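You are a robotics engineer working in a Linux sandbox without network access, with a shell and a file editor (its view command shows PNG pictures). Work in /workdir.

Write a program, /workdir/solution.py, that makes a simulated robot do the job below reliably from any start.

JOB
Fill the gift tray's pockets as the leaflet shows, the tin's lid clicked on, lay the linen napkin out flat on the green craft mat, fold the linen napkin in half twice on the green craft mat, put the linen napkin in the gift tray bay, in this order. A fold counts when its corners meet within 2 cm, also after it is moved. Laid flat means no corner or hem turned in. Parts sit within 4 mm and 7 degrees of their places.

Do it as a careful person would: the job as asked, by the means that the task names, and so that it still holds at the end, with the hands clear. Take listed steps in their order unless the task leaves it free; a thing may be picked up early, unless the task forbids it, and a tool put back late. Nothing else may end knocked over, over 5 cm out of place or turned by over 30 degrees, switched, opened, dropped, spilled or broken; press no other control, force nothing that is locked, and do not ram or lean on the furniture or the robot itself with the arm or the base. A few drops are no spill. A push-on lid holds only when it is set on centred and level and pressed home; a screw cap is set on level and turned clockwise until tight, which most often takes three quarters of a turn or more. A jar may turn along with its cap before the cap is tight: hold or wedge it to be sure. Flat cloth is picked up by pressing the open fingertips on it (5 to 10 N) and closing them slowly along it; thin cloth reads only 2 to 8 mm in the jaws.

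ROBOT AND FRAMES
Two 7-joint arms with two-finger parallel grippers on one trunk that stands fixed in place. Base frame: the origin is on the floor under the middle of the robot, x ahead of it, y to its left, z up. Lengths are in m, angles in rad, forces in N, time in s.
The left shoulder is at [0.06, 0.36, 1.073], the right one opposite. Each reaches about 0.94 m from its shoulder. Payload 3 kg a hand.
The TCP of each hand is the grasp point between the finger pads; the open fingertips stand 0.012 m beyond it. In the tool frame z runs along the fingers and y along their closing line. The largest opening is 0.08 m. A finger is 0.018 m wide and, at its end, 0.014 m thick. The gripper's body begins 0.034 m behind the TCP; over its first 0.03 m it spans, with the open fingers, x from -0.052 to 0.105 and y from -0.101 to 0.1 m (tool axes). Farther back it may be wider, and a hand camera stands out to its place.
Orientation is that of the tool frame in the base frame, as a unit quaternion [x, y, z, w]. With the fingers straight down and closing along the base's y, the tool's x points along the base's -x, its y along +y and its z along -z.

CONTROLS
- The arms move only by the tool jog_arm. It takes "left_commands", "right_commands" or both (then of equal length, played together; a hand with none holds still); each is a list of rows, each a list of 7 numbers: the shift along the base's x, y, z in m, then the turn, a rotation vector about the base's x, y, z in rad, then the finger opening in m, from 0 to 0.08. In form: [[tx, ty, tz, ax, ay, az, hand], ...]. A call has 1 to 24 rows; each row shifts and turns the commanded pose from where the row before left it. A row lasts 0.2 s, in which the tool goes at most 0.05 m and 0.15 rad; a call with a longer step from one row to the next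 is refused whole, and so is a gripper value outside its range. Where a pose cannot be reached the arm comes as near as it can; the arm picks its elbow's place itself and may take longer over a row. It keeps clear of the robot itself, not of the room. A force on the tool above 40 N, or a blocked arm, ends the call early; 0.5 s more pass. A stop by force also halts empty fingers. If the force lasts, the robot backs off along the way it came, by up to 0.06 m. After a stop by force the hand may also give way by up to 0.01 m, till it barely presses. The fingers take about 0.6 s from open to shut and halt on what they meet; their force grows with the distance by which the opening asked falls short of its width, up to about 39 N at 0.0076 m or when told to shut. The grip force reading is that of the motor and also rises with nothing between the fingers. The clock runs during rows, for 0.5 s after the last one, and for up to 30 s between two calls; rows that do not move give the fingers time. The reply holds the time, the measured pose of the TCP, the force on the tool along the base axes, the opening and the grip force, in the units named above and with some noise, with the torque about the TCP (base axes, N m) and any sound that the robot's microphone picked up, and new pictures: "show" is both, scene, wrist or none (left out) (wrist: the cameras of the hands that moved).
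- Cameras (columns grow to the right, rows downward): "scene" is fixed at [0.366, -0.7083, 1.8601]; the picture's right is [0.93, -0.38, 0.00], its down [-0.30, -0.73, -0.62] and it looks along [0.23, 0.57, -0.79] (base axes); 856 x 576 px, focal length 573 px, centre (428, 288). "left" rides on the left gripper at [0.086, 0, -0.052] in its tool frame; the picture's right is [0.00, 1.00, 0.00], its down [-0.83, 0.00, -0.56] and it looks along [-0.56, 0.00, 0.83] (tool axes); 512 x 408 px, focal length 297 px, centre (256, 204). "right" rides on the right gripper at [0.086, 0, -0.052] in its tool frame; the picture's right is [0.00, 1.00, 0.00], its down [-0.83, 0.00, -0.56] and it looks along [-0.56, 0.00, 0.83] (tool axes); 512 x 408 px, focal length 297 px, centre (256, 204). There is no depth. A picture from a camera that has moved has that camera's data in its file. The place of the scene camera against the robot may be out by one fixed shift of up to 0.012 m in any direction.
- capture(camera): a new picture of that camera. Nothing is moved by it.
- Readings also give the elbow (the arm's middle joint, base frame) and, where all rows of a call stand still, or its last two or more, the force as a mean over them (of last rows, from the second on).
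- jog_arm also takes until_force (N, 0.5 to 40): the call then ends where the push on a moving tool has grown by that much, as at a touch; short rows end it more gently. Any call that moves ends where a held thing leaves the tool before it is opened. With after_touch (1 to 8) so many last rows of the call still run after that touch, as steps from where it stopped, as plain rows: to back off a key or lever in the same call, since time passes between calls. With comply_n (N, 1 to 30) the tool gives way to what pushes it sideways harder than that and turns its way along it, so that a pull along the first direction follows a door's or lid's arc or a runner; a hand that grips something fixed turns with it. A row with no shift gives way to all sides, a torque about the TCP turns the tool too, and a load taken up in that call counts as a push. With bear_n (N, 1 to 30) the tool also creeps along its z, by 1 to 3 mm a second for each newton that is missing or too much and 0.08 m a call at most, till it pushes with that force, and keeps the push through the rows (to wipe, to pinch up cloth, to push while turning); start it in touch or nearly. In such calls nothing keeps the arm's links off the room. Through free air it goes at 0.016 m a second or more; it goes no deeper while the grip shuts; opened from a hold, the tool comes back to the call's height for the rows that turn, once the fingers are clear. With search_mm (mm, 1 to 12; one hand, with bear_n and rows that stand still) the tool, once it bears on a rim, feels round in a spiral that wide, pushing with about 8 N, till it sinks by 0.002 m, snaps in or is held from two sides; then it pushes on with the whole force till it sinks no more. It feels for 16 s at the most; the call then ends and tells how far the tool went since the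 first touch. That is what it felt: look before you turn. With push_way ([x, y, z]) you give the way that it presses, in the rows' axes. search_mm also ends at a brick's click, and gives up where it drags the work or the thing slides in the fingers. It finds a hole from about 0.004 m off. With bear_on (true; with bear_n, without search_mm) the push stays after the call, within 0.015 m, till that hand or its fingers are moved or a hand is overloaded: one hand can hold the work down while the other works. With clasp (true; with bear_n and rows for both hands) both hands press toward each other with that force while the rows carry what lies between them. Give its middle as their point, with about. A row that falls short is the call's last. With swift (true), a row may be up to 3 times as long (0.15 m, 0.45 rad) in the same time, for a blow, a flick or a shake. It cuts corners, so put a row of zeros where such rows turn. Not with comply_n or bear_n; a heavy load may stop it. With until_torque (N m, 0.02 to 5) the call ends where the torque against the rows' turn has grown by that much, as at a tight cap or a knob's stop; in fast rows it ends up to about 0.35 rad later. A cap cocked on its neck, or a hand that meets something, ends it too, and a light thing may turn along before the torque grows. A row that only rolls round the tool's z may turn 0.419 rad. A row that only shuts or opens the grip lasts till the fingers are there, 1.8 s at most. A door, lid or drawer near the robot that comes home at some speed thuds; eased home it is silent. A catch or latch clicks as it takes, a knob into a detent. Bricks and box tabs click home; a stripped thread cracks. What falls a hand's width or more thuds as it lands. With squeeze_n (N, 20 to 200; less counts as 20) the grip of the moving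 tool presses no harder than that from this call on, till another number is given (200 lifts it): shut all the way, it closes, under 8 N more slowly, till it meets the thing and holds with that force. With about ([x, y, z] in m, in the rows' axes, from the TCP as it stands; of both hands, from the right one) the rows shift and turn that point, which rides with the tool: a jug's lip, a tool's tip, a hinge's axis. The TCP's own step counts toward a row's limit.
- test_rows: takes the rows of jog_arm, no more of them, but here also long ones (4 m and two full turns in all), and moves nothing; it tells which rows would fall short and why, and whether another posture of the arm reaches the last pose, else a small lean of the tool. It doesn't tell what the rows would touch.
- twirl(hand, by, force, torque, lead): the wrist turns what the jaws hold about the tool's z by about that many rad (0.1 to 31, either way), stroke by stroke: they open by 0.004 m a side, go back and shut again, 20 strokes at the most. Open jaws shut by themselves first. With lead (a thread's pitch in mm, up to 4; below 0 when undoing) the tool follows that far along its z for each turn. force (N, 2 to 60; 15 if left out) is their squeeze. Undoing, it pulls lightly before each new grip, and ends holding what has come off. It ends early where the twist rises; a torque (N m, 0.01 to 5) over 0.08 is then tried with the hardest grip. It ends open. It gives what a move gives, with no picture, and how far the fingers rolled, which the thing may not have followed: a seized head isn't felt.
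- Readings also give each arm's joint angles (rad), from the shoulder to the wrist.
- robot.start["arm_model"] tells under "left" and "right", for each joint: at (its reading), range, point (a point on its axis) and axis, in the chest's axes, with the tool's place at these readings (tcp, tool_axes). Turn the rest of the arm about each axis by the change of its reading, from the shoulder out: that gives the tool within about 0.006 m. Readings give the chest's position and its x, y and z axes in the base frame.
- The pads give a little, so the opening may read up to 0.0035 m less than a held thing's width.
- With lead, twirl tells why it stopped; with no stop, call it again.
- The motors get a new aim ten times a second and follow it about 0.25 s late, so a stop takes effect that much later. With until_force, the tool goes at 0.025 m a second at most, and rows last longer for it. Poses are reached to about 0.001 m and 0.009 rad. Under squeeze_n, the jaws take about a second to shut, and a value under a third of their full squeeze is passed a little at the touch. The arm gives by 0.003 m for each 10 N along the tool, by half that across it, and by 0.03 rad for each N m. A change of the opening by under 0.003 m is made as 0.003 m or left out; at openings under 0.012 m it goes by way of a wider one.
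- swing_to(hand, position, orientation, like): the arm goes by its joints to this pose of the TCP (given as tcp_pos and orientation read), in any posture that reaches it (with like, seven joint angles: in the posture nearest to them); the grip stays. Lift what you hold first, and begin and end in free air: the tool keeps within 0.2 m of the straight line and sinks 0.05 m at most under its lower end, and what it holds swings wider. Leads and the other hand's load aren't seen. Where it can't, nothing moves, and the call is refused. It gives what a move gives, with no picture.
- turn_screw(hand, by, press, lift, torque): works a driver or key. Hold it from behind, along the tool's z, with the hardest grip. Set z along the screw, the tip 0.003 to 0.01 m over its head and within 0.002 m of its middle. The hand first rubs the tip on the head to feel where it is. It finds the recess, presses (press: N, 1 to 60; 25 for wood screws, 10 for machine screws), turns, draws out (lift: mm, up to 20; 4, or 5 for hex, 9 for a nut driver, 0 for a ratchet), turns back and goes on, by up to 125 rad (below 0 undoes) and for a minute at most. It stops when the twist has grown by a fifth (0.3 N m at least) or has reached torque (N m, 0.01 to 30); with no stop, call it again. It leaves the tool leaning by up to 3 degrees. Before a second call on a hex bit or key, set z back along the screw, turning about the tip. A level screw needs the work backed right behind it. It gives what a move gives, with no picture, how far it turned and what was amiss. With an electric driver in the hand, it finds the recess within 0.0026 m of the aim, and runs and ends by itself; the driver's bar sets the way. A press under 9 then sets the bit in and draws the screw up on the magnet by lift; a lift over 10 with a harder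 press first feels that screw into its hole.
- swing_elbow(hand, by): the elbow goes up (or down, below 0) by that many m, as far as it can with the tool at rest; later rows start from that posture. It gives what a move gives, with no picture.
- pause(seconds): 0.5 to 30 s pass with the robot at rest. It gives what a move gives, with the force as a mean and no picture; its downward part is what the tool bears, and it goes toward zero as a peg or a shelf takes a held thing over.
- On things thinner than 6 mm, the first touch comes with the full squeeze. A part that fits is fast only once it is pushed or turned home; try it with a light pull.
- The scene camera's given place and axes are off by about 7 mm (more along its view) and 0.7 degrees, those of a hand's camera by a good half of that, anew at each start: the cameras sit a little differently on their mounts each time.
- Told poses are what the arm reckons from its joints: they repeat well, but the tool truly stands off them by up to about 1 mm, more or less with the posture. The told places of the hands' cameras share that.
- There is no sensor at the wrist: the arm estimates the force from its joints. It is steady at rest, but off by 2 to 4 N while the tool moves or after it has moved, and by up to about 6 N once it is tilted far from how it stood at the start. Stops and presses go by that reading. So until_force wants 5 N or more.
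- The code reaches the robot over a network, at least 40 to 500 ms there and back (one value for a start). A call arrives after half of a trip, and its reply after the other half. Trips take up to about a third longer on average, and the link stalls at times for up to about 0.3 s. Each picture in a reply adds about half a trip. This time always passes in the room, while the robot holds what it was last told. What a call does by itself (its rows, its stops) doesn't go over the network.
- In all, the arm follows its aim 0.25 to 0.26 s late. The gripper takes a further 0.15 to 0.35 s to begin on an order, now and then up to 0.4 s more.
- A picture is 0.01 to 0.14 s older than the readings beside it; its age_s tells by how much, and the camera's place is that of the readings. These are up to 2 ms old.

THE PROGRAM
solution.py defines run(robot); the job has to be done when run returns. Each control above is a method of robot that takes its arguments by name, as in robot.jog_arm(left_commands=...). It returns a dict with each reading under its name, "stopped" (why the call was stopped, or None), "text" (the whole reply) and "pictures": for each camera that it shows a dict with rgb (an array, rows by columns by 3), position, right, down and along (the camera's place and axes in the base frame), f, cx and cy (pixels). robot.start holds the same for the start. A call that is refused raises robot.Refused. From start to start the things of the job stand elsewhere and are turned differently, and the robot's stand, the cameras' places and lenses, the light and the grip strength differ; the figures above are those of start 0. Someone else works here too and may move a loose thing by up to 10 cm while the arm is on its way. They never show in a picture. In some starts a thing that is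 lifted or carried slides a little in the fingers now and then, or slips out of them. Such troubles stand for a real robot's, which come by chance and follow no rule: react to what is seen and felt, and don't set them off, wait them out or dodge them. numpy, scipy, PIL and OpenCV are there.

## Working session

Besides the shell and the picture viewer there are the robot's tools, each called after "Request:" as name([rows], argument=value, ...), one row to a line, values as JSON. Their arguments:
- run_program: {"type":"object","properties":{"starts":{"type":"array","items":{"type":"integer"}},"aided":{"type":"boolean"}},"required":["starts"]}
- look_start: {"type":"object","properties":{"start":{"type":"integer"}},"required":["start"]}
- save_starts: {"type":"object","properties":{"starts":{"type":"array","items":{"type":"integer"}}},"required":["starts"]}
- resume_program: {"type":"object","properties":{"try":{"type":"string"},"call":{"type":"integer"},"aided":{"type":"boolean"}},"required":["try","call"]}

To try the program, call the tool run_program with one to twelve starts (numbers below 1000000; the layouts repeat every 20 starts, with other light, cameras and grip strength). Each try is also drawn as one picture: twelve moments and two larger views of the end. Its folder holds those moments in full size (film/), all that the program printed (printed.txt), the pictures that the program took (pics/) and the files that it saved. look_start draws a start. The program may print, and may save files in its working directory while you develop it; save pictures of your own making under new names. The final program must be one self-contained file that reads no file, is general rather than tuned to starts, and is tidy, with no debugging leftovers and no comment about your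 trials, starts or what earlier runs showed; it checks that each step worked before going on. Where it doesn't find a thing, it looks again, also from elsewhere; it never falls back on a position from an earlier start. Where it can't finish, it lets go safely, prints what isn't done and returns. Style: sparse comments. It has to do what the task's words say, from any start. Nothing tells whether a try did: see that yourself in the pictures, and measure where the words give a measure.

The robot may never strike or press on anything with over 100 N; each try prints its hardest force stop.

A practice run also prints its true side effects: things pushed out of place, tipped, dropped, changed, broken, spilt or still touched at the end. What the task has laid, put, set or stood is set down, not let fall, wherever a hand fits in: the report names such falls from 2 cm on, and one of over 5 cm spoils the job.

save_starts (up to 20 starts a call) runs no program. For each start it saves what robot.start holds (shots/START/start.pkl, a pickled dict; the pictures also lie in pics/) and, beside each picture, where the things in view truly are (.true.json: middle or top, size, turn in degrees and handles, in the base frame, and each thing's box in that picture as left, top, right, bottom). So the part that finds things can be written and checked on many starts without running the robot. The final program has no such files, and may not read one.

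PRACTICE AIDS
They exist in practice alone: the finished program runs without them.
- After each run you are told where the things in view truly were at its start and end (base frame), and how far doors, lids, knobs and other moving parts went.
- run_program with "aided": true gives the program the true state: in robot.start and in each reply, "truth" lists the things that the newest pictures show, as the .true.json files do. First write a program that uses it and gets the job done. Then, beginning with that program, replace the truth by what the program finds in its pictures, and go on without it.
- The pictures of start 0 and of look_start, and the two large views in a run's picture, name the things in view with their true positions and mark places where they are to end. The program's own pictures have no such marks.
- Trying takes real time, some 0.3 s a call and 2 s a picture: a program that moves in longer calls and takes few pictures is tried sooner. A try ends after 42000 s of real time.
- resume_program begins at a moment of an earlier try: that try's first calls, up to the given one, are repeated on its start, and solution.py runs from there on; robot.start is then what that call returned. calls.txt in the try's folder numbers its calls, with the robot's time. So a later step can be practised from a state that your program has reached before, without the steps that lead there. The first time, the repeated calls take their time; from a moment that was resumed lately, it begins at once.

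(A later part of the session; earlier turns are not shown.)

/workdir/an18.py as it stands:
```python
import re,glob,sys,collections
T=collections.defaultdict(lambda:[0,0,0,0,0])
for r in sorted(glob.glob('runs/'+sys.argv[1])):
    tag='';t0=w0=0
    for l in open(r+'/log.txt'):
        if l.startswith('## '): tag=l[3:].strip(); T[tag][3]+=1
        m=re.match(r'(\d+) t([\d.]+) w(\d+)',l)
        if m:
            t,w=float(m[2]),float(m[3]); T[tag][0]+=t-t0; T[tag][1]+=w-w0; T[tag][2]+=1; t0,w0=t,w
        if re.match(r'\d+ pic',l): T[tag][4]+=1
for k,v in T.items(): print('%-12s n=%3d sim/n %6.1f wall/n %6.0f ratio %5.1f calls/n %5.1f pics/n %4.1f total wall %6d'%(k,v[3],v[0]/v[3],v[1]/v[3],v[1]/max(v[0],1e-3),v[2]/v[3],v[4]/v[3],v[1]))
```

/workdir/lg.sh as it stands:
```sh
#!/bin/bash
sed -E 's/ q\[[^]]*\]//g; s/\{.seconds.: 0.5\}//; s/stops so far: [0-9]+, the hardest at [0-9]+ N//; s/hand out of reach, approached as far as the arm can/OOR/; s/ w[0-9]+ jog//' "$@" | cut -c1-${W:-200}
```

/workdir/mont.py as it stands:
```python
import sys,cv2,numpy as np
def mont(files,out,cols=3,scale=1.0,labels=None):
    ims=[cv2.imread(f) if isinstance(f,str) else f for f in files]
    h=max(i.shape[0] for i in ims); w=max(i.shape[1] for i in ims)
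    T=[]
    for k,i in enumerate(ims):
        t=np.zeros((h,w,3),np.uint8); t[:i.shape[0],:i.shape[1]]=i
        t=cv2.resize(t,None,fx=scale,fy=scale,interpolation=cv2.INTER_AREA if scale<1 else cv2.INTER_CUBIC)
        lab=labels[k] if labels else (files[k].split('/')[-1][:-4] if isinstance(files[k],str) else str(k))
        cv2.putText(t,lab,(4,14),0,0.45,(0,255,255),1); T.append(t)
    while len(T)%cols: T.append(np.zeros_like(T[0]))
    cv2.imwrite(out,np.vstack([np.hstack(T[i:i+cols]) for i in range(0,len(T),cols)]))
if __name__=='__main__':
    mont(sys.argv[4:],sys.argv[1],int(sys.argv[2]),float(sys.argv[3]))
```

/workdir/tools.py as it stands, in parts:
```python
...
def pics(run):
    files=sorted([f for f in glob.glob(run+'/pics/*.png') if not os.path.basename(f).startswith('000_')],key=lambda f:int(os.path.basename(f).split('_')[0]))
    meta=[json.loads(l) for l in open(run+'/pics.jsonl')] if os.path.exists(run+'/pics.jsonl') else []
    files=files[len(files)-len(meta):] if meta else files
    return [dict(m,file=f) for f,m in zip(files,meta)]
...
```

Request:
run_program(starts=[43,53,40,50,48,45,41,49,54,44,51,46], aided=true)

```text
start 43: the program ran to its end; ended at 481 s after 325 calls; force stops 0; side effects: none; picture: runs/051_start43/film.png
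truly, at the start (base frame, m): votive cup middle [0.761, -0.034, 0.757], turned -99.0 degrees; candle tin middle [0.593, -0.198, 0.76], turned -96.0 degrees; sealed scent vial middle [0.505, -0.171, 0.771], turned -41.0 degrees; matchbox middle [0.493, -0.279, 0.758], turned -96.0 degrees; votive candle middle [0.679, -0.232, 0.765], turned -35.0 degrees; tin lid middle [0.436, -0.179, 0.746], turned 97.0 degrees; linen napkin middle [0.776, 0.135, 0.762], its own corners [[0.732, 0.038, 0.745], [0.84, 0.094, 0.741], [0.839, 0.115, 0.75], [0.679, 0.2, 0.756]], 22% lying open; green craft mat top [0.685, 0.55, 0.742], turned -90.0 degrees; gift tray bay top [0.565, 0.107, 0.745], turned -90.0 degrees; wooden gift tray middle [0.565, 0.07, 0.754], turned -90.0 degrees; blue flower glass middle [0.665, -0.425, 0.77], turned -90.0 degrees; gift set leaflet middle [0.926, -0.11, 0.883], turned -90.0 degrees
truly, at the end (base frame, m): votive cup middle [0.644, -0.042, 0.769], turned -129.0 degrees; candle tin middle [0.577, -0.042, 0.772], turned -51.0 degrees; sealed scent vial middle [0.518, -0.043, 0.783], turned -70.0 degrees; matchbox middle [0.474, -0.042, 0.77], turned -90.0 degrees; votive candle middle [0.643, -0.042, 0.782], turned -20.0 degrees; tin lid middle [0.577, -0.042, 0.789], turned 146.0 degrees; linen napkin middle [0.569, 0.451, 0.744], its own corners [[0.65, 0.28, 0.753], [0.618, 0.301, 0.743], [0.645, 0.62, 0.743], [0.65, 0.616, 0.745]], 50% lying open; green craft mat top [0.685, 0.55, 0.742], turned -90.0 degrees; gift tray bay top [0.565, 0.107, 0.745], turned -90.0 degrees; blue flower glass middle [0.665, -0.425, 0.77], turned -90.0 degrees; wooden gift tray middle [0.565, 0.07, 0.754], turned -90.0 degrees; blue flower glass middle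 [0.635, -0.51, 0.77], turned -90.0 degrees
filled | .b22b22b22=49 | .b18=95 =100 =100 =98 =98 o1:39- END o1 wall

start 53: the program ran to its end; ended at 435 s after 311 calls; force stops 0; side effects: gift napkin is still touched; picture: runs/051_start53/film.png
truly, at the start (base frame, m): votive cup middle [0.565, -0.218, 0.757], turned -53.0 degrees; candle tin middle [0.458, -0.227, 0.76], turned 63.0 degrees; sealed scent vial middle [0.587, -0.102, 0.771], turned 136.0 degrees; matchbox middle [0.332, -0.257, 0.758], turned 76.0 degrees; votive candle middle [0.576, 0.0, 0.765], turned -36.0 degrees; tin lid middle [0.366, -0.16, 0.746], turned -17.0 degrees; linen napkin middle [0.626, 0.135, 0.762], its own corners [[0.582, 0.038, 0.745], [0.69, 0.094, 0.741], [0.689, 0.115, 0.75], [0.529, 0.2, 0.756]], 22% lying open; green craft mat top [0.535, 0.55, 0.742], turned -90.0 degrees; gift tray bay top [0.415, 0.107, 0.745], turned -90.0 degrees; gift set leaflet middle [0.776, -0.11, 0.883], turned -90.0 degrees; wooden gift tray middle [0.415, 0.07, 0.754], turned -90.0 degrees; blue flower glass middle [0.515, -0.425, 0.77], turned -90.0 degrees; blue flower glass middle [0.605, -0.425, 0.77], turned -90.0 degrees
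truly, at the end (base frame, m): votive cup middle [0.494, -0.041, 0.769], turned -68.0 degrees; candle tin middle [0.427, -0.041, 0.772], turned 110.0 degrees; sealed scent vial middle [0.366, -0.041, 0.783], turned 30.0 degrees; matchbox middle [0.324, -0.042, 0.77], turned 89.0 degrees; votive candle middle [0.492, -0.042, 0.782], turned -37.0 degrees; tin lid middle [0.427, -0.041, 0.789], turned -63.0 degrees; linen napkin middle [0.478, 0.095, 1.129], its own corners [[0.486, 0.039, 1.326], [0.381, 0.073, 1.059], [0.529, 0.13, 0.916], [0.528, 0.108, 1.061]], 11% lying open; green craft mat top [0.535, 0.55, 0.742], turned -90.0 degrees; gift tray bay top [0.415, 0.107, 0.745], turned -90.0 degrees
! tin en the fingers; ~vial filled | ..b20=30 =30 | .WALL

start 40: the program ran to its end; ended at 467 s after 280 calls; force stops 0; side effects: none; picture: runs/051_start40/film.png
truly, at the start (base frame, m): votive cup middle [0.508, -0.338, 0.757], turned 92.0 degrees; candle tin middle [0.596, -0.443, 0.76], turned -38.0 degrees; sealed scent vial middle [0.672, -0.404, 0.771], turned 170.0 degrees; matchbox middle [0.62, -0.319, 0.758], turned -134.0 degrees; votive candle middle [0.746, -0.225, 0.765], turned -175.0 degrees; tin lid middle [0.479, -0.434, 0.746], turned 150.0 degrees; linen napkin middle [0.776, -0.015, 0.762], its own corners [[0.731, -0.112, 0.745], [0.84, -0.056, 0.741], [0.839, -0.035, 0.75], [0.679, 0.05, 0.756]], 22% lying open; green craft mat top [0.685, 0.4, 0.742], turned -90.0 degrees; gift tray bay top [0.565, -0.043, 0.745], turned -90.0 degrees; wooden gift tray middle [0.565, -0.08, 0.754], turned -90.0 degrees; gift set leaflet middle [0.926, -0.26, 0.883], turned -90.0 degrees; blue flower glass middle [0.665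, -0.575, 0.77], turned -90.0 degrees
truly, at the end (base frame, m): votive cup middle [0.645, -0.191, 0.769], turned 110.0 degrees; candle tin middle [0.576, -0.192, 0.772], turned -33.0 degrees; sealed scent vial middle [0.517, -0.192, 0.783], turned 170.0 degrees; matchbox middle [0.473, -0.192, 0.77], turned -90.0 degrees; votive candle middle [0.643, -0.192, 0.782], turned -175.0 degrees; tin lid middle [0.576, -0.192, 0.789], turned 171.0 degrees; linen napkin middle [0.565, -0.04, 0.748], its own corners [[0.641, 0.042, 0.749], [0.635, 0.044, 0.746], [0.645, 0.04, 0.747], [0.645, 0.041, 0.748]], 27% lying open; green craft mat top [0.685, 0.4, 0.742], turned -90.0 degrees; gift tray bay top [0.565, -0.043, 0.745], turned -90.0 degrees; wooden gift tray middle [0.565, -0.08, 0.754], turned -90.0 degrees; blue flower glass middle [0.665, -0.575, 0.77], turned -90.0 degrees; gift set leaflet middle [0.926, -0.26, 0.883], turned -90.0 degrees; blue flower glass middle [0.635, -0.66, 0.77], turned -90.0 degrees
filled | .b17=97 =100 o1:4+ w36/40 o2:14+ C o3:10+ DONE@3896

start 50: the program ran to its end; ended at 581 s after 388 calls; force stops 0; side effects: none; picture: runs/051_start50/film.png
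truly, at the start (base frame, m): votive cup middle [0.674, -0.354, 0.757], turned -152.0 degrees; candle tin middle [0.466, -0.235, 0.76], turned 153.0 degrees; sealed scent vial middle [0.683, -0.142, 0.771], turned 180.0 degrees; matchbox middle [0.672, -0.209, 0.758], turned 166.0 degrees; votive candle middle [0.471, -0.322, 0.765], turned 105.0 degrees; tin lid middle [0.365, -0.192, 0.746], turned -157.0 degrees; linen napkin middle [0.676, 0.085, 0.762], its own corners [[0.632, -0.012, 0.745], [0.74, 0.044, 0.741], [0.739, 0.065, 0.75], [0.579, 0.15, 0.756]], 22% lying open; green craft mat top [0.585, 0.5, 0.742], turned -90.0 degrees; gift tray bay top [0.465, 0.057, 0.745], turned -90.0 degrees; wooden gift tray middle [0.465, 0.02, 0.754], turned -90.0 degrees; gift set leaflet middle [0.823, -0.152, 0.883], turned -89.0 degrees; blue flower glass middle [0.565, -0.475, 0.77], turned -90.0 degrees
truly, at the end (base frame, m): votive cup middle [0.544, -0.092, 0.769], turned -121.0 degrees; candle tin middle [0.477, -0.091, 0.772], turned 137.0 degrees; sealed scent vial middle [0.418, -0.092, 0.783], turned 165.0 degrees; matchbox middle [0.374, -0.092, 0.77], turned 90.0 degrees; votive candle middle [0.543, -0.093, 0.782], turned 134.0 degrees; tin lid middle [0.477, -0.091, 0.789], turned 169.0 degrees; linen napkin middle [0.465, 0.06, 0.748], its own corners [[0.545, 0.141, 0.751], [0.533, 0.147, 0.747], [0.544, 0.139, 0.747], [0.547, 0.139, 0.75]], 27% lying open; gift tray bay top [0.465, 0.057, 0.745], turned -90.0 degrees; wooden gift tray middle [0.465, 0.02, 0.754], turned -90.0 degrees; blue flower glass middle [0.565, -0.475, 0.77], turned -90.0 degrees; blue flower glass middle [0.535, -0.56, 0.77], turned -90.0 degrees; blue flower glass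 middle [0.655, -0.475, 0.77], turned -90.0 degrees; gift set leaflet middle [0.823, -0.152, 0.883], turned -89.0 degrees; blue flower glass middle [0.625, -0.555, 0.77], turned -90.0 degrees
! vial en the fingers; ! vial en the fingers; filled | .b18=54 | .b18=97 =100 o1:9+ w32/28 o2:20+ C o3:16+ DONE@4903

start 48: the program ran to its end; ended at 482 s after 273 calls; force stops 0; side effects: gift napkin is still touched; picture: runs/051_start48/film.png
truly, at the start (base frame, m): votive cup middle [0.778, -0.318, 0.757], turned 174.0 degrees; candle tin middle [0.584, -0.365, 0.76], turned -40.0 degrees; sealed scent vial middle [0.519, -0.469, 0.771], turned 91.0 degrees; matchbox middle [0.461, -0.464, 0.758], turned -105.0 degrees; votive candle middle [0.711, -0.451, 0.765], turned -81.0 degrees; tin lid middle [0.48, -0.34, 0.746], turned 174.0 degrees; linen napkin middle [0.776, -0.065, 0.762], its own corners [[0.731, -0.162, 0.745], [0.84, -0.106, 0.741], [0.839, -0.085, 0.75], [0.679, 0.0, 0.756]], 22% lying open; green craft mat top [0.685, 0.35, 0.742], turned -90.0 degrees; gift tray bay top [0.565, -0.093, 0.745], turned -90.0 degrees; wooden gift tray middle [0.565, -0.13, 0.754], turned -90.0 degrees; gift set leaflet middle [0.925, -0.302, 0.883], turned -90.0 degrees
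truly, at the end (base frame, m): votive cup middle [0.645, -0.243, 0.769], turned -174.0 degrees; candle tin middle [0.577, -0.241, 0.772], turned -39.0 degrees; sealed scent vial middle [0.517, -0.243, 0.783], turned 106.0 degrees; matchbox middle [0.474, -0.241, 0.77], turned -90.0 degrees; votive candle middle [0.644, -0.243, 0.782], turned -51.0 degrees; tin lid middle [0.577, -0.241, 0.789], turned -110.0 degrees; linen napkin middle [0.481, 0.11, 1.369], its own corners [[0.465, 0.088, 1.171], [0.467, 0.103, 1.333], [0.433, 0.136, 1.42], [0.49, 0.057, 1.258]], 9% lying open; green craft mat top [0.685, 0.35, 0.742], turned -90.0 degrees; gift tray bay top [0.565, -0.093, 0.745], turned -90.0 degrees; blue flower glass middle [0.665, -0.625, 0.77], turned -90.0 degrees; wooden gift tray middle [0.565, -0.13, 0.754], turned -90.0 degrees; blue flower glass middle [0.635, -0.71, 0.77], turned -90.0 degrees
! cup e held thing left the too; filled | .b26b26b22=42 =42 | WALL

start 45: the program ran to its end; ended at 470 s after 335 calls; force stops 0; side effects: none; picture: runs/051_start45/film.png
truly, at the start (base frame, m): votive cup middle [0.483, -0.305, 0.757], turned 3.0 degrees; candle tin middle [0.415, -0.437, 0.76], turned 149.0 degrees; sealed scent vial middle [0.609, -0.315, 0.771], turned -116.0 degrees; matchbox middle [0.604, -0.382, 0.758], turned -148.0 degrees; votive candle middle [0.589, -0.201, 0.765], turned 43.0 degrees; tin lid middle [0.332, -0.335, 0.746], turned -162.0 degrees; linen napkin middle [0.626, -0.015, 0.762], its own corners [[0.581, -0.112, 0.745], [0.69, -0.056, 0.741], [0.689, -0.035, 0.75], [0.529, 0.05, 0.756]], 22% lying open; green craft mat top [0.535, 0.4, 0.742], turned -90.0 degrees; gift tray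 bay top [0.415, -0.043, 0.745], turned -90.0 degrees; gift set leaflet middle [0.776, -0.26, 0.883], turned -90.0 degrees; wooden gift tray middle [0.415, -0.08, 0.754], turned -90.0 degrees; blue flower glass middle [0.605, -0.575, 0.77], turned -90.0 degrees; blue flower glass middle [0.515, -0.575, 0.77], turned -90.0 degrees
truly, at the end (base frame, m): votive cup middle [0.493, -0.192, 0.769], turned 33.0 degrees; candle tin middle [0.425, -0.192, 0.772], turned -166.0 degrees; sealed scent vial middle [0.365, -0.191, 0.783], turned -117.0 degrees; matchbox middle [0.322, -0.192, 0.77], turned -90.0 degrees; votive candle middle [0.493, -0.191, 0.782], turned 13.0 degrees; tin lid middle [0.425, -0.192, 0.789], turned -103.0 degrees; linen napkin middle [0.416, -0.04, 0.747], its own corners [[0.491, 0.045, 0.75], [0.484, 0.046, 0.746], [0.491, 0.044, 0.746], [0.492, 0.044, 0.75]], 26% lying open; green craft mat top [0.535, 0.4, 0.742], turned -90.0 degrees; gift tray bay top [0.414, -0.043, 0.745], turned -90.0 degrees; wooden gift tray middle [0.414, -0.08, 0.754], turned -90.0 degrees; blue flower glass middle [0.515, -0.575, 0.77], turned -90.0 degrees; blue flower glass middle [0.605, -0.575, 0.77], turned -90.0 degrees; blue flower glass middle [0.485, -0.66, 0.77], turned -90.0 degrees; gift set leaflet middle [0.777, -0.26, 0.883], turned -90.0 degrees; blue flower glass middle [0.575, -0.655, 0.77], turned -90.0 degrees
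~tin ~cup ! lid ommanded pose now lies on; ~matchbox ~vial filled | .b10b18=99 =99 =100 =100 o1:8+ w38/41 o2:12+ C o3:9+ DONE@3901

start 41: the program ran to its end; ended at 305 s after 260 calls; force stops 1, the hardest at 40 N; side effects: none; picture: runs/051_start41/film.png
truly, at the start (base frame, m): votive cup middle [0.532, -0.449, 0.757], turned 90.0 degrees; candle tin middle [0.453, -0.51, 0.76], turned 160.0 degrees; sealed scent vial middle [0.615, -0.415, 0.771], turned -29.0 degrees; matchbox middle [0.431, -0.372, 0.758], turned -137.0 degrees; votive candle middle [0.598, -0.321, 0.765], turned -151.0 degrees; tin lid middle [0.345, -0.414, 0.746], turned -131.0 degrees; linen napkin middle [0.626, -0.115, 0.762], its own corners [[0.581, -0.212, 0.745], [0.69, -0.156, 0.741], [0.689, -0.135, 0.75], [0.529, -0.05, 0.756]], 22% lying open; green craft mat top [0.535, 0.3, 0.742], turned -90.0 degrees; gift tray bay top [0.415, -0.143, 0.745], turned -90.0 degrees; gift set leaflet middle [0.777, -0.363, 0.883], turned -90.0 degrees; wooden gift tray middle [0.415, -0.18, 0.754], turned -90.0 degrees; blue flower glass middle [0.515, -0.675, 0.77], turned -90.0 degrees; blue flower glass middle [0.605, -0.675, 0.77], turned -90.0 degrees; blue flower glass middle [0.575, -0.755, 0.77], turned -90.0 degrees; blue flower glass middle [0.485, -0.76, 0.77], turned -90.0 degrees
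truly, at the end (base frame, m): votive cup middle [0.494, -0.291, 0.769], turned 105.0 degrees; candle tin middle [0.426, -0.291, 0.772], turned 159.0 degrees; sealed scent vial middle [0.615, -0.414, 0.771], turned -28.0 degrees; matchbox middle [0.324, -0.291, 0.77], turned -91.0 degrees; votive candle middle [0.493, -0.291, 0.782], turned -106.0 degrees; tin lid middle [0.426, -0.291, 0.789], turned -161.0 degrees; linen napkin middle [0.626, -0.115, 0.762], its own corners [[0.581, -0.212, 0.745], [0.69, -0.156, 0.741], [0.689, -0.135, 0.75], [0.529, -0.05, 0.756]], 22% lying open; green craft mat top [0.535, 0.3, 0.742], turned -90.0 degrees; gift tray bay top [0.415, -0.142, 0.745], turned -90.0 degrees; blue flower glass middle [0.515, -0.675, 0.77], turned -90.0 degrees; blue flower glass middle [0.605, -0.675, 0.77], turned -90.0 degrees; gift set leaflet middle [0.777, -0.363, 0.883], turned -90.0 degrees; blue flower glass middle [0.485, -0.76, 0.77], turned -90.0 degrees; wooden gift tray middle [0.415, -0.179, 0.754], turned -90.0 degrees; blue flower glass middle [0.575, -0.755, 0.77], turned -90.0 degrees; blue flower glass middle [0.665, -0.755, 0.77], turned -90.0 degrees
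~matchbox ~matchbox ! matchbox s are from after the stop; ~matchbox ! vial en the fingers; ! vial en the fingers; ! vial en the fingers; ! vial en the fingers; ! vial en the fingers; ! vial en the fingers; END vial the vial could not be put in its place

start 49: the program ran to its end; ended at 553 s after 368 calls; force stops 0; side effects: none; picture: runs/051_start49/film.png
truly, at the start (base frame, m): votive cup middle [0.63, -0.472, 0.757], turned 68.0 degrees; candle tin middle [0.646, -0.353, 0.76], turned 168.0 degrees; sealed scent vial middle [0.698, -0.198, 0.771], turned -1.0 degrees; matchbox middle [0.352, -0.392, 0.758], turned 131.0 degrees; votive candle middle [0.627, -0.232, 0.765], turned -11.0 degrees; tin lid middle [0.473, -0.409, 0.746], turned 142.0 degrees; linen napkin middle [0.676, -0.065, 0.762], its own corners [[0.631, -0.162, 0.745], [0.74, -0.106, 0.741], [0.739, -0.085, 0.75], [0.579, 0.0, 0.756]], 22% lying open; green craft mat top [0.585, 0.35, 0.742], turned -90.0 degrees; gift tray bay top [0.465, -0.093, 0.745], turned -90.0 degrees; wooden gift tray middle [0.465, -0.13, 0.754], turned -90.0 degrees; gift set leaflet middle [0.826, -0.31, 0.883], turned -90.0 degrees
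truly, at the end (base frame, m): votive cup middle [0.545, -0.242, 0.769], turned 98.0 degrees; candle tin middle [0.477, -0.242, 0.772], turned -147.0 degrees; sealed scent vial middle [0.417, -0.242, 0.783], turned 14.0 degrees; matchbox middle [0.374, -0.242, 0.77], turned -90.0 degrees; votive candle middle [0.544, -0.243, 0.782], turned -11.0 degrees; tin lid middle [0.477, -0.242, 0.789], turned 146.0 degrees; linen napkin middle [0.464, -0.089, 0.748], its own corners [[0.539, -0.005, 0.749], [0.529, -0.004, 0.746], [0.546, -0.009, 0.746], [0.543, -0.007, 0.749]], 27% lying open; green craft mat top [0.585, 0.35, 0.742], turned -90.0 degrees; gift tray bay top [0.465, -0.093, 0.745], turned -90.0 degrees; wooden gift tray middle [0.465, -0.13, 0.754], turned -90.0 degrees; blue flower glass middle [0.565, -0.625, 0.77], turned -90.0 degrees; blue flower glass middle [0.535, -0.71, 0.77], turned -90.0 degrees; blue flower glass middle [0.655, -0.625, 0.77], turned -90.0 degrees; gift set leaflet middle [0.826, -0.31, 0.883], turned -90.0 degrees; blue flower glass middle [0.625, -0.705, 0.77], turned -90.0 degrees
~matchbox filled | ..b17=98 =99 =99 o1:6- w31/34 o2:19+ C o3:17+ DONE@4970

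start 54: the program ran to its end; ended at 690 s after 412 calls; force stops 0; side effects: none; picture: runs/051_start54/film.png
truly, at the start (base frame, m): votive cup middle [0.675, -0.334, 0.757], turned 25.0 degrees; candle tin middle [0.345, -0.412, 0.76], turned 135.0 degrees; sealed scent vial middle [0.638, -0.412, 0.771], turned 144.0 degrees; matchbox middle [0.48, -0.37, 0.758], turned -15.0 degrees; votive candle middle [0.617, -0.218, 0.765], turned 87.0 degrees; tin lid middle [0.561, -0.339, 0.746], turned 86.0 degrees; linen napkin middle [0.676, -0.015, 0.762], its own corners [[0.631, -0.112, 0.745], [0.74, -0.056, 0.741], [0.739, -0.035, 0.75], [0.579, 0.05, 0.756]], 22% lying open; green craft mat top [0.585, 0.4, 0.742], turned -90.0 degrees; gift tray bay top [0.465, -0.043, 0.745], turned -90.0 degrees; wooden gift tray middle [0.465, -0.08, 0.754], turned -90.0 degrees; gift set leaflet middle [0.826, -0.26, 0.883], turned -90.0 degrees; blue flower glass middle [0.565, -0.575, 0.77], turned -90.0 degrees; blue flower glass middle [0.655, -0.575, 0.77], turned -90.0 degrees
truly, at the end (base frame, m): votive cup middle [0.546, -0.192, 0.769], turned 7.0 degrees; candle tin middle [0.478, -0.192, 0.772], turned 165.0 degrees; sealed scent vial middle [0.418, -0.192, 0.783], turned 144.0 degrees; matchbox middle [0.377, -0.192, 0.77], turned 90.0 degrees; votive candle middle [0.545, -0.192, 0.782], turned 102.0 degrees; tin lid middle [0.478, -0.192, 0.789], turned -10.0 degrees; linen napkin middle [0.466, -0.04, 0.748], its own corners [[0.547, 0.039, 0.748], [0.549, 0.04, 0.749], [0.545, 0.041, 0.749], [0.537, 0.043, 0.746]], 27% lying open; green craft mat top [0.585, 0.4, 0.742], turned -90.0 degrees; gift tray bay top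 [0.466, -0.043, 0.745], turned -90.0 degrees; wooden gift tray middle [0.466, -0.08, 0.754], turned -90.0 degrees; blue flower glass middle [0.565, -0.575, 0.77], turned -90.0 degrees; blue flower glass middle [0.655, -0.575, 0.77], turned -90.0 degrees; gift set leaflet middle [0.826, -0.26, 0.883], turned -90.0 degrees; blue flower glass middle [0.625, -0.655, 0.77], turned -90.0 degrees
~tin ~cup ~matchbox ~matchbox ~matchbox ~matchbox ~matchbox filled | .b5b19=49 | .b18=98 =100 o1:7+ w37/45 o2:17+ C o3:12+ DONE@5606

start 44: the program ran to its end; ended at 518 s after 341 calls; force stops 0; side effects: none; picture: runs/051_start44/film.png
truly, at the start (base frame, m): votive cup middle [0.721, -0.265, 0.757], turned 170.0 degrees; candle tin middle [0.444, -0.401, 0.76], turned 67.0 degrees; sealed scent vial middle [0.439, -0.499, 0.771], turned -89.0 degrees; matchbox middle [0.662, -0.492, 0.758], turned 98.0 degrees; votive candle middle [0.526, -0.434, 0.765], turned 120.0 degrees; tin lid middle [0.507, -0.518, 0.746], turned -20.0 degrees; linen napkin middle [0.726, -0.114, 0.762], its own corners [[0.682, -0.212, 0.745], [0.79, -0.156, 0.741], [0.789, -0.135, 0.75], [0.629, -0.049, 0.756]], 22% lying open; green craft mat top [0.635, 0.3, 0.742], turned -90.0 degrees; gift tray bay top [0.515, -0.143, 0.745], turned -90.0 degrees; wooden gift tray middle [0.515, -0.18, 0.754], turned -90.0 degrees; gift set leaflet middle [0.876, -0.36, 0.883], turned -90.0 degrees; blue flower glass middle [0.615, -0.675, 0.77], turned -90.0 degrees; blue flower glass middle [0.705, -0.675, 0.77], turned -90.0 degrees
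truly, at the end (base frame, m): votive cup middle [0.594, -0.292, 0.769], turned 80.0 degrees; candle tin middle [0.526, -0.292, 0.772], turned 145.0 degrees; sealed scent vial middle [0.468, -0.293, 0.783], turned -74.0 degrees; matchbox middle [0.424, -0.292, 0.77], turned 90.0 degrees; votive candle middle [0.593, -0.291, 0.782], turned 135.0 degrees; tin lid middle [0.526, -0.292, 0.789], turned 41.0 degrees; linen napkin middle [0.515, -0.139, 0.748], its own corners [[0.593, -0.057, 0.753], [0.583, -0.054, 0.746], [0.595, -0.061, 0.747], [0.597, -0.06, 0.749]], 27% lying open; green craft mat top [0.635, 0.3, 0.742], turned -90.0 degrees; gift tray bay top [0.515, -0.143, 0.745], turned -90.0 degrees; wooden gift tray middle [0.515, -0.18, 0.754], turned -90.0 degrees; blue flower glass middle [0.615, -0.675, 0.77], turned -90.0 degrees; blue flower glass middle [0.585, -0.76, 0.77], turned -90.0 degrees; gift set leaflet middle [0.876, -0.36, 0.883], turned -90.0 degrees; blue flower glass middle [0.705, -0.675, 0.77], turned -90.0 degrees
~lid ~matchbox ~matchbox ~matchbox ~matchbox ~matchbox ~matchbox ~matchbox ~matchbox ~matchbox ~matchbox ! matchbox into its place; filled | .b16=99 =98 o1:6+ w36/42 o2:16+ C o3:15+ DONE@4024

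start 51: the program ran to its end; ended at 628 s after 357 calls; force stops 0; side effects: none; picture: runs/051_start51/film.png
truly, at the start (base frame, m): votive cup middle [0.45, -0.353, 0.757], turned -11.0 degrees; candle tin middle [0.664, -0.33, 0.76], turned -89.0 degrees; sealed scent vial middle [0.585, -0.439, 0.771], turned -143.0 degrees; matchbox middle [0.475, -0.431, 0.758], turned 53.0 degrees; votive candle middle [0.704, -0.15, 0.765], turned -119.0 degrees; tin lid middle [0.574, -0.312, 0.746], turned -103.0 degrees; linen napkin middle [0.726, -0.015, 0.762], its own corners [[0.681, -0.112, 0.745], [0.79, -0.056, 0.741], [0.789, -0.035, 0.75], [0.629, 0.05, 0.756]], 22% lying open; green craft mat top [0.635, 0.4, 0.742], turned -90.0 degrees; gift tray bay top [0.515, -0.043, 0.745], turned -90.0 degrees; wooden gift tray middle [0.515, -0.08, 0.754], turned -90.0 degrees; gift set leaflet middle [0.876, -0.26, 0.883], turned -90.0 degrees; blue flower glass middle [0.615, -0.575, 0.77], turned -90.0 degrees; blue flower glass middle [0.705, -0.575, 0.77], turned -90.0 degrees; blue flower glass middle [0.585, -0.66, 0.77], turned -90.0 degrees; blue flower glass middle [0.675, -0.655, 0.77], turned -90.0 degrees
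truly, at the end (base frame, m): votive cup middle [0.595, -0.192, 0.769], turned 3.0 degrees; candle tin middle [0.528, -0.193, 0.772], turned -74.0 degrees; sealed scent vial middle [0.468, -0.192, 0.783], turned -128.0 degrees; matchbox middle [0.425, -0.192, 0.77], turned 90.0 degrees; votive candle middle [0.594, -0.194, 0.782], turned -163.0 degrees; tin lid middle [0.528, -0.193, 0.789], turned -43.0 degrees; linen napkin middle [0.515, -0.041, 0.748], its own corners [[0.596, 0.04, 0.749], [0.588, 0.042, 0.746], [0.594, 0.037, 0.747], [0.597, 0.038, 0.748]], 27% lying open; gift tray bay top [0.515, -0.043, 0.745], turned -90.0 degrees; wooden gift tray middle [0.515, -0.08, 0.754], turned -90.0 degrees; blue flower glass middle [0.615, -0.575, 0.77], turned -90.0 degrees; gift set leaflet middle [0.876, -0.26, 0.883], turned -90.0 degrees; blue flower glass middle [0.585, -0.66, 0.77], turned -90.0 degrees; blue flower glass middle [0.705, -0.575, 0.77], turned -90.0 degrees
filled | ..b18=98 =100 o1:7+ w33/36 o2:15+ C o3:10+ DONE@5352

start 46: the program ran to its end; ended at 234 s after 170 calls; force stops 0; side effects: none; picture: runs/051_start46/film.png
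truly, at the start (base frame, m): votive cup middle [0.606, -0.3, 0.757], turned 101.0 degrees; candle tin middle [0.448, -0.435, 0.76], turned -23.0 degrees; sealed scent vial middle [0.37, -0.523, 0.771], turned -58.0 degrees; matchbox middle [0.588, -0.438, 0.758], turned 22.0 degrees; votive candle middle [0.346, -0.327, 0.765], turned 159.0 degrees; tin lid middle [0.326, -0.438, 0.746], turned -118.0 degrees; linen napkin middle [0.626, -0.065, 0.762], its own corners [[0.581, -0.162, 0.745], [0.69, -0.106, 0.741], [0.689, -0.085, 0.75], [0.529, 0.0, 0.756]], 22% lying open; green craft mat top [0.535, 0.35, 0.742], turned -90.0 degrees; gift tray bay top [0.415, -0.093, 0.745], turned -90.0 degrees; gift set leaflet middle [0.776, -0.31, 0.883], turned -90.0 degrees; wooden gift tray middle [0.415, -0.13, 0.754], turned -90.0 degrees; blue flower glass middle [0.605, -0.625, 0.77], turned -90.0 degrees; blue flower glass middle [0.515, -0.625, 0.77], turned -90.0 degrees
truly, at the end (base frame, m): votive cup middle [0.494, -0.243, 0.769], turned 115.0 degrees; candle tin middle [0.428, -0.242, 0.772], turned 5.0 degrees; sealed scent vial middle [0.37, -0.523, 0.771], turned -58.0 degrees; matchbox middle [0.323, -0.242, 0.77], turned 90.0 degrees; votive candle middle [0.493, -0.244, 0.782], turned 100.0 degrees; tin lid middle [0.428, -0.242, 0.789], turned -79.0 degrees; linen napkin middle [0.626, -0.065, 0.762], its own corners [[0.581, -0.162, 0.745], [0.69, -0.106, 0.741], [0.689, -0.085, 0.75], [0.529, 0.0, 0.756]], 22% lying open; green craft mat top [0.535, 0.35, 0.742], turned -90.0 degrees; gift tray bay top [0.415, -0.093, 0.745], turned -90.0 degrees; blue flower glass middle [0.515, -0.625, 0.77], turned -90.0 degrees; blue flower glass middle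 [0.605, -0.625, 0.77], turned -90.0 degrees; gift set leaflet middle [0.776, -0.31, 0.883], turned -90.0 degrees; blue flower glass middle [0.485, -0.71, 0.77], turned -90.0 degrees; wooden gift tray middle [0.415, -0.13, 0.754], turned -90.0 degrees; blue flower glass middle [0.575, -0.705, 0.77], turned -90.0 degrees; blue flower glass middle [0.665, -0.705, 0.77], turned -90.0 degrees
! vial  was not found; ! vial  was not found; ! vial  was not found; ! vial  was not found; ! vial  was not found; ! vial  was not found; END vial the vial could not be put in its place
```

```bash
cd /workdir; python3 an18.py '051_*'; grep -h -E "^GAPS o[23] " runs/051*/log.txt | cut -c1-120; grep -h -E "^SHAPE o[23]" runs/051*/log.txt | cut -c1-95
```

```text
prep         n= 12 sim/n   35.1 wall/n    131 ratio   3.7 calls/n  12.0 pics/n  9.0 total wall   1567
tin          n= 13 sim/n   19.6 wall/n     93 ratio   4.7 calls/n  11.3 pics/n  6.2 total wall   1206
cup          n= 13 sim/n   20.5 wall/n    104 ratio   5.1 calls/n  11.5 pics/n  6.2 total wall   1350
lid          n= 13 sim/n   27.5 wall/n    155 ratio   5.7 calls/n  14.8 pics/n  6.0 total wall   2019
candle       n= 12 sim/n   19.4 wall/n     93 ratio   4.8 calls/n  11.0 pics/n  6.0 total wall   1117
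matchbox     n= 14 sim/n   26.6 wall/n    130 ratio   4.9 calls/n  16.3 pics/n  7.8 total wall   1824
vial         n= 24 sim/n   19.7 wall/n     85 ratio   4.3 calls/n  10.0 pics/n  6.0 total wall   2039
mat          n= 10 sim/n    4.0 wall/n     13 ratio   3.3 calls/n   2.0 pics/n  1.0 total wall    133
o0           n= 15 sim/n    3.1 wall/n     10 ratio   3.2 calls/n   1.1 pics/n  1.1 total wall    151
grab         n= 15 sim/n   18.3 wall/n    236 ratio  12.9 calls/n   6.2 pics/n  0.3 total wall   3535
tip right    n= 18 sim/n   20.1 wall/n    298 ratio  14.8 calls/n   8.4 pics/n  3.8 total wall   5356
tip left     n= 17 sim/n   18.8 wall/n    250 ratio  13.3 calls/n   7.5 pics/n  3.8 total wall   4243
B            n= 16 sim/n   45.9 wall/n    608 ratio  13.2 calls/n  18.4 pics/n 12.1 total wall   9731
lay          n= 13 sim/n   30.2 wall/n    374 ratio  12.4 calls/n  11.2 pics/n  3.0 total wall   4867
o            n= 24 sim/n    5.2 wall/n     15 ratio   2.8 calls/n   2.2 pics/n  1.2 total wall    352
S            n= 10 sim/n   14.4 wall/n     53 ratio   3.7 calls/n   5.0 pics/n  0.0 total wall    534
F1           n=  8 sim/n   26.1 wall/n    194 ratio   7.4 calls/n  10.0 pics/n  4.0 total wall   1550
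o1           n=  8 sim/n    4.5 wall/n     12 ratio   2.6 calls/n   1.8 pics/n  1.0 total wall     93
R            n=  7 sim/n    9.1 wall/n     61 ratio   6.7 calls/n   3.0 pics/n  0.0 total wall    429
o1b          n=  7 sim/n    3.3 wall/n     10 ratio   3.0 calls/n   1.0 pics/n  1.0 total wall     68
F2           n=  7 sim/n   42.9 wall/n    380 ratio   8.9 calls/n  16.3 pics/n  5.0 total wall   2660
o2           n=  7 sim/n    2.9 wall/n      8 ratio   2.7 calls/n   1.0 pics/n  1.0 total wall     56
refind       n=  7 sim/n    9.0 wall/n     27 ratio   3.0 calls/n   4.4 pics/n  1.0 total wall    188
U            n=  7 sim/n    9.4 wall/n     74 ratio   7.9 calls/n   3.0 pics/n  0.0 total wall    519
o2b          n=  7 sim/n    1.4 wall/n      4 ratio   3.0 calls/n   1.0 pics/n  1.0 total wall     29
T            n=  7 sim/n   17.2 wall/n    194 ratio  11.3 calls/n   7.0 pics/n  2.0 total wall   1355
o3           n= 21 sim/n    1.4 wall/n      4 ratio   2.6 calls/n   0.7 pics/n  0.7 total wall     80
C            n=  7 sim/n    6.3 wall/n     36 ratio   5.7 calls/n   3.0 pics/n  0.0 total wall    255
V            n=  7 sim/n    5.9 wall/n     16 ratio   2.8 calls/n   2.0 pics/n  1.0 total wall    115
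GAPS o2 14 True [[0, 3, 3], [-10, 0, -2], [4, -2, -1], [4, -1, 0]] 16
GAPS o3 10 True [[0, 0, 1], [-6, 2, -2], [4, -2, -1], [4, -1, 0]] 25
GAPS o2 16 True [[2, 3, 4], [-11, 1, -2], [3, -2, -1], [5, -3, 1]] 17
GAPS o3 15 True [[1, 1, 4], [-9, 4, -3], [3, -3, -2], [5, -2, 0]] 26
GAPS o2 12 True [[3, 1, 2], [-9, 0, -2], [2, -1, -2], [3, -1, 1]] 15
GAPS o3 9 True [[2, 0, 2], [-6, 1, -2], [2, -1, -2], [3, -1, 2]] 22
GAPS o2 19 True [[0, 4, 2], [-12, 0, -1], [7, -3, -1], [5, 0, 1]] 20
GAPS o3 17 True [[0, 1, 1], [-10, 2, -2], [7, -3, -2], [4, -1, 1]] 28
GAPS o2 20 True [[4, 5, 2], [-13, 2, -2], [4, -4, -2], [7, -3, 1]] 18
GAPS o3 16 True [[3, -1, 2], [-9, 5, -2], [2, -3, -2], [5, -3, 1]] 24
GAPS o2 15 True [[4, 4, 2], [-10, 0, -1], [1, -4, 0], [5, -1, 1]] 21
GAPS o3 10 True [[2, 1, 1], [-6, 3, -2], [0, -2, -1], [3, -1, 0]] 22
GAPS o2 17 True [[3, -3, 0], [5, -1, 1], [2, 3, 1], [-12, 1, -1]] 18
GAPS o3 12 True [[3, -2, 0], [5, -1, 1], [1, 0, 1], [-7, 2, -2]] 24
SHAPE o2 [165, 169, 171, 172] skew 2 dent 4.8 blunt [1, 0, 4, 1] area 0.257 at [21, 44] open 0.
SHAPE o2b [165, 167, 170, 169] skew 4 dent 6.4 blunt [2, 0, 4, 1] area 0.252 at [302, -10] open
SHAPE o3 [163, 167, 172, 176] skew 7 dent 10.0 blunt [7, 1, 2, 11] area 0.256 at [53, -255] ope
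SHAPE o3 [166, 167, 171, 175] skew 7 dent 5.1 blunt [7, 1, 4, 3] area 0.256 at [50, -252] open 
SHAPE o2 [165, 169, 168, 169] skew 2 dent 4.3 blunt [2, 1, 1, 1] area 0.252 at [53, 53] open 0.
SHAPE o2b [164, 165, 166, 167] skew 2 dent 5.6 blunt [3, 2, 1, 1] area 0.246 at [296, -11] open
SHAPE o3 [165, 167, 171, 172] skew 0 dent 9.7 blunt [11, 2, 1, 11] area 0.252 at [55, -258] ope
SHAPE o3 [167, 164, 171, 173] skew 4 dent 5.5 blunt [7, 2, 3, 3] area 0.252 at [52, -252] open 
SHAPE o2 [166, 170, 167, 170] skew 1 dent 3.9 blunt [2, 1, 1, 1] area 0.253 at [100, 53] open 0
SHAPE o2b [166, 170, 166, 170] skew 0 dent 3.7 blunt [2, 2, 1, 1] area 0.252 at [242, -11] open
SHAPE o3 [166, 168, 170, 174] skew 7 dent 8.2 blunt [6, 2, 1, 12] area 0.255 at [5, -261] open 
SHAPE o3 [166, 169, 170, 173] skew 6 dent 4.9 blunt [6, 2, 1, 3] area 0.255 at [1, -254] open 0
SHAPE o2 [165, 171, 171, 175] skew 5 dent 5.1 blunt [2, 1, 6, 1] area 0.260 at [81, 51] open 0.
SHAPE o2b [164, 169, 170, 174] skew 5 dent 5.3 blunt [3, 0, 6, 1] area 0.257 at [276, -11] open
SHAPE o3 [165, 168, 172, 179] skew 9 dent 8.9 blunt [10, 1, 2, 12] area 0.259 at [39, -256] ope
SHAPE o3 [166, 167, 172, 179] skew 10 dent 7.0 blunt [9, 1, 4, 4] area 0.259 at [32, -251] open
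SHAPE o2 [166, 170, 169, 171] skew 1 dent 4.2 blunt [2, 1, 2, 1] area 0.255 at [101, 30] open 0
SHAPE o2b [165, 170, 168, 171] skew 3 dent 3.5 blunt [3, 1, 2, 1] area 0.253 at [293, -12] open
SHAPE o3 [164, 165, 173, 175] skew 4 dent 5.3 blunt [7, 1, 3, 4] area 0.255 at [60, -260] open 
SHAPE o3 [164, 165, 173, 173] skew 0 dent 5.3 blunt [7, 2, 5, 1] area 0.253 at [52, -253] open 
SHAPE o2 [167, 173, 171, 168] skew -1 dent 5.3 blunt [2, 1, 2, 1] area 0.258 at [48, 51] open 0
SHAPE o2b [167, 171, 170, 167] skew -1 dent 4.5 blunt [3, 1, 2, 1] area 0.255 at [286, -10] ope
SHAPE o3 [168, 165, 170, 176] skew 8 dent 5.0 blunt [3, 2, 3, 4] area 0.256 at [52, -261] open 
SHAPE o3 [167, 166, 170, 174] skew 6 dent 2.6 blunt [3, 3, 3, 3] area 0.255 at [48, -252] open 
SHAPE o2 [165, 170, 169, 171] skew -2 dent 4.5 blunt [1, 1, 3, 0] area 0.254 at [97, 56] open 0
SHAPE o2b [165, 169, 168, 171] skew -2 dent 5.4 blunt [3, 2, 4, 1] area 0.252 at [288, -7] open
SHAPE o3 [167, 166, 171, 175] skew 5 dent 5.9 blunt [6, 2, 2, 6] area 0.257 at [56, -259] open 
SHAPE o3 [168, 167, 171, 173] skew 4 dent 5.4 blunt [7, 3, 3, 3] area 0.256 at [49, -252] open 
```

```bash
cd /workdir; for k in 41 46 50; do echo == $k; awk '/^## vial/{p=1} /^## mat/{p=0} p' runs/051_start$k/log.txt | bash lg.sh | grep -v " pic " | cut -c1-170 | head -32; done; grep -h "stock vial" runs/051_start46/log.txt
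```

```text
== 41
## vial
plan vial [0.6161 0.034  0.     0.     0.     0.027 ]
151 t172.9  R [0.6149, -0.415, 0.8452] F[-1.1, -0.2, -0.2] g0.0486 0.0N 
refind vial 0.9666666666666667
near vial err [-0.7  0.1  0. ] true [0.615, -0.415, 0.771] [0.74, 0.802] tilt 0 
153 t173.9  R [0.6134, -0.4143, 0.8278] F[0.0, -0.5, 0.8] g0.0486 0.0N 
154 t176.7 {'until_force': 9} R [0.6137, -0.4148, 0.7747] F[-1.2, -0.5, 1.8] g0.0486 0.1N 
in hand vial 0.7575757575757576 [-0.0786 -0.4687  0.    ]
hand vial err [-0.9 -0.1 -0.5] true [0.615, -0.415, 0.771] [0.74, 0.802] tilt 0 
156 t178.1 {'squeeze_n': 200} R [0.6136, -0.4148, 0.775] F[-0.4, -0.9, 1.1] g0.0262 20.7N 
in hand vial 0.5185185185185185 [-0.4579 -2.1311  0.    ]
hand vial err [-0.9  0.3 -0. ] true [0.615, -0.415, 0.771] [0.74, 0.802] tilt 0 
158 t179.4  R [0.6138, -0.4146, 0.8491] F[0.4, 0.5, -0.6] g0.0262 21.3N 
159 t182.5  R [0.3675, -0.2916, 0.8495] F[0.4, -0.2, -0.1] g0.0262 21.1N 
tray [-0.5854  0.7109  3.5949] 0.91
in hand vial 0.0 [-0.3106 -0.5915 -0.1146]
hand vial err [-5.2  0.2  2.8] true [0.369, -0.292, 0.846] [0.815, 0.877] tilt 0 
TROUBLE the vial is not between the fingers
162 t183.6  R [0.3673, -0.2918, 0.8509] F[1.3, 0.3, -1.2] g0.0262 21.3N 
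163 t186.7  R [0.6137, -0.4151, 0.8501] F[-1.5, 0.6, -1.0] g0.0262 20.9N 
164 t187.7  R [0.6137, -0.4153, 0.7957] F[-0.5, -0.4, 0.6] g0.0262 20.7N 
165 t189.3 {'until_force': 9} R [0.6139, -0.4147, 0.7747] F[-1.0, -0.9, 2.6] g0.0262 20.6N 
166 t190.4  R [0.6135, -0.4146, 0.7735] F[-0.9, 0.4, 1.6] g0.0381 0.1N 
167 t192.0  R [0.6134, -0.4151, 0.8803] F[-0.2, 0.2, -0.1] g0.0381 0.1N 
168 t193.7  R [0.6134, -0.4154, 0.8804] F[0.0, 0.6, 0.0] g0.0798 0.0N 
169 t195.9  R [0.4712, -0.1813, 1.1065] F[-0.6, -0.5, 1.9] g0.0798 0.1N 
170 t198.2 w985 swi {'hand': 'right', 'position': [0.4711656442832878, -0.18041220545535946, 1.106526824564394], 'orientation': [3.6591823321385775e-19, 0.976296007119933
refound [ 0.1256  1.0796 -0.6032]
172 t200.2  R [0.5605, -0.3512, 1.0167] F[0.0, 0.1, 1.4] g0.0798 0.0N 
174 t201.7  R [0.4694, -0.4807, 1.0164] F[0.3, 0.6, 1.2] g0.0798 0.0N 
stock vial err [-0.1  0.2  0. ] true [0.615, -0.415, 0.771] [0.74, 0.802] tilt 0 
leaflet [ 0.7096 -0.481   0.74  ] clutter 132
== 46
## vial
TROUBLE the vial was not found
112 t155.8  R [0.3227, -0.2424, 0.8803] F[0.5, 0.4, -0.7] g0.0766 0.1N
113 t156.7  R [0.3223, -0.2432, 0.8802] F[0.6, 0.6, -0.8] g0.0766 0.1N
114 t158.2  R [0.3223, -0.2432, 0.8802] F[0.7, 0.5, -0.9] g0.0794 0.0N
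115 t160.6  R [0.4698, -0.1318, 1.107] F[0.7, -1.3, 0.5] g0.0794 0.0N
refound [ 0.1375  0.1314 -0.3478]
117 t163.8  R [0.5594, -0.3003, 1.0179] F[1.1, -1.8, -0.4] g0.0794 0.1N
119 t166.5  R [0.4705, -0.4313, 1.0162] F[1.6, -0.6, 0.6] g0.0794 0.0N
stock vial None [0.37, -0.523, 0.771]
leaflet [ 0.7044 -0.4311  0.74  ] clutter 144
## vial
TROUBLE the vial was not found
122 t169.3  R [0.4703, -0.4319, 1.0162] F[1.5, -0.3, 0.2] g0.0794 0.2N
123 t171.3  R [0.4696, -0.4326, 0.8802] F[1.7, -0.3, 0.1] g0.0794 0.0N
124 t172.3  R [0.4696, -0.4326, 0.8802] F[1.7, -0.3, 0.1] g0.0794 0.1N
125 t175.5  R [0.4703, -0.1325, 1.1058] F[0.4, -1.0, 0.5] g0.0794 0.0N
refound [-0.196   0.3618  0.6026]
127 t178.8  R [0.5597, -0.3016, 1.0167] F[1.4, 0.1, 0.8] g0.0794 0.1N
129 t180.8  R [0.4699, -0.4312, 1.0173] F[2.0, 1.0, 0.4] g0.0794 0.2N
stock vial None [0.37, -0.523, 0.771]
leaflet [ 0.7094 -0.4311  0.74  ] clutter 142
## vial
TROUBLE the vial was not found
132 t183.6  R [0.4704, -0.4314, 1.0169] F[0.9, -0.1, 1.0] g0.0794 0.0N
133 t185.6  R [0.4704, -0.4321, 0.88] F[0.8, -0.8, 1.1] g0.0794 0.1N
134 t186.5  R [0.4704, -0.4322, 0.8801] F[0.4, -0.8, 1.2] g0.0794 0.1N
135 t189.6  R [0.4696, -0.1323, 1.1061] F[1.2, 0.4, 0.7] g0.0794 0.1N
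refound [-0.071   0.2677 -0.4842]
137 t193.0  R [0.5595, -0.3012, 1.0168] F[0.5, -1.6, 0.5] g0.0794 0.1N
139 t195.7  R [0.4698, -0.4322, 1.0165] F[2.3, -1.0, 0.0] g0.0794 0.1N
stock vial None [0.37, -0.523, 0.771]
== 50
## vial
plan vial [0.1438 0.034  0.     0.5236 0.2618 0.027 ]
111 t132.9  R [0.6826, -0.1422, 0.8453] F[-1.6, 0.0, 0.7] g0.0483 0.0N
refind vial 0.95
near vial err [-1.7 -0.2  0. ] true [0.683, -0.142, 0.771] [0.74, 0.802] tilt 0 
113 t133.9  R [0.6817, -0.1429, 0.8268] F[-1.1, 0.0, 0.6] g0.0483 0.0N
114 t136.6 {'until_force': 9} R [0.6818, -0.1427, 0.7743] F[-1.1, 0.2, -0.2] g0.0483 0.0N
in hand vial 0.7878787878787878 [ 0.8594 -0.8148  0.    ]
hand vial err [-1.5 -0.1 -0.6] true [0.683, -0.142, 0.771] [0.74, 0.802] tilt 0 
116 t137.9 {'squeeze_n': 200} R [0.6818, -0.1427, 0.7741] F[-1.2, 0.1, -0.2] g0.0267 29.0N
in hand vial 0.0 [-0.7579  0.67    0.    ]
hand vial err [-5.5 -2.8  2.3] true [0.683, -0.142, 0.771] [0.74, 0.802] tilt 0 
TROUBLE the vial is not between the fingers
119 t139.2  R [0.6818, -0.1427, 0.7741] F[-1.0, 0.2, -0.2] g0.0386 0.2N
120 t140.8  R [0.6824, -0.1438, 0.8804] F[-0.2, -0.2, -0.7] g0.0386 0.1N
121 t142.4  R [0.6824, -0.1437, 0.8804] F[-0.1, -0.4, -0.4] g0.0798 0.2N
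122 t144.5  R [0.5205, 0.0192, 1.1069] F[-0.7, -1.3, -0.6] g0.0798 0.1N
refound [-0.0768  1.2787  1.3169]
124 t146.6  R [0.6109, -0.1516, 1.017] F[0.2, 0.1, -0.1] g0.0798 0.1N
126 t148.1  R [0.5202, -0.2802, 1.0171] F[0.9, -0.3, -0.8] g0.0798 0.0N
stock vial err [-1.1  0.4  0. ] true [0.683, -0.142, 0.771] [0.74, 0.802] tilt 0 
leaflet [ 0.7542 -0.2805  0.74  ] clutter 122
## vial
plan vial [0.1439 0.034  0.     0.5236 0.2618 0.027 ]
128 t151.5  R [0.6832, -0.1426, 0.8463] F[0.0, -0.3, 0.9] g0.0488 0.1N
refind vial 0.9333333333333333
near vial err [-2.2 -0.6  0. ] true [0.683, -0.142, 0.771] [0.74, 0.802] tilt 0 
130 t152.3  R [0.6818, -0.144, 0.8279] F[-0.4, 0.3, 0.3] g0.0488 0.1N
131 t155.0 {'until_force': 9} R [0.6816, -0.1435, 0.7751] F[0.6, -0.7, 1.1] g0.0488 0.0N
in hand vial 0.8235294117647058 [ 0.7387 -0.4945  0.    ]
hand vial err [-1.9 -0.6 -0.4] true [0.683, -0.142, 0.771] [0.74, 0.802] tilt 0 
133 t156.8 {'squeeze_n': 200} R [0.6816, -0.1435, 0.7752] F[0.6, -0.9, 1.0] g0.0258 28.6N
stock vial None [0.37, -0.523, 0.771]
stock vial None [0.37, -0.523, 0.771]
stock vial None [0.37, -0.523, 0.771]
stock vial None [0.37, -0.523, 0.771]
stock vial None [0.37, -0.523, 0.771]
stock vial None [0.37, -0.523, 0.771]
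stock vial None [0.37, -0.523, 0.771]
```

```bash
cd /workdir; cat > z3.py <<'EOF'
import sys
from tools import *
# usage: z3.py run:call,run:call ... scale cols
F=[];L=[]
for it in sys.argv[1].split(','):
    r,c=it.split(':'); r=sorted(glob.glob('runs/'+r))[-1]
    P=pics(r)
    for c in c.split('+'):
        p=min(P,key=lambda p:abs(p['call']-int(c))); F.append(p['file']); L.append(f"{r.split('start')[-1]} {p['tag']} #{p['call']}{p['cam'][0]}")
mont(F,'v/a.png',int(sys.argv[3]),float(sys.argv[2]),L)
EOF
python3 z3.py '051_start41:157+160,051_start50:115+117,051_start46:118+120' 1.0 3
```

```text
(no output)
```

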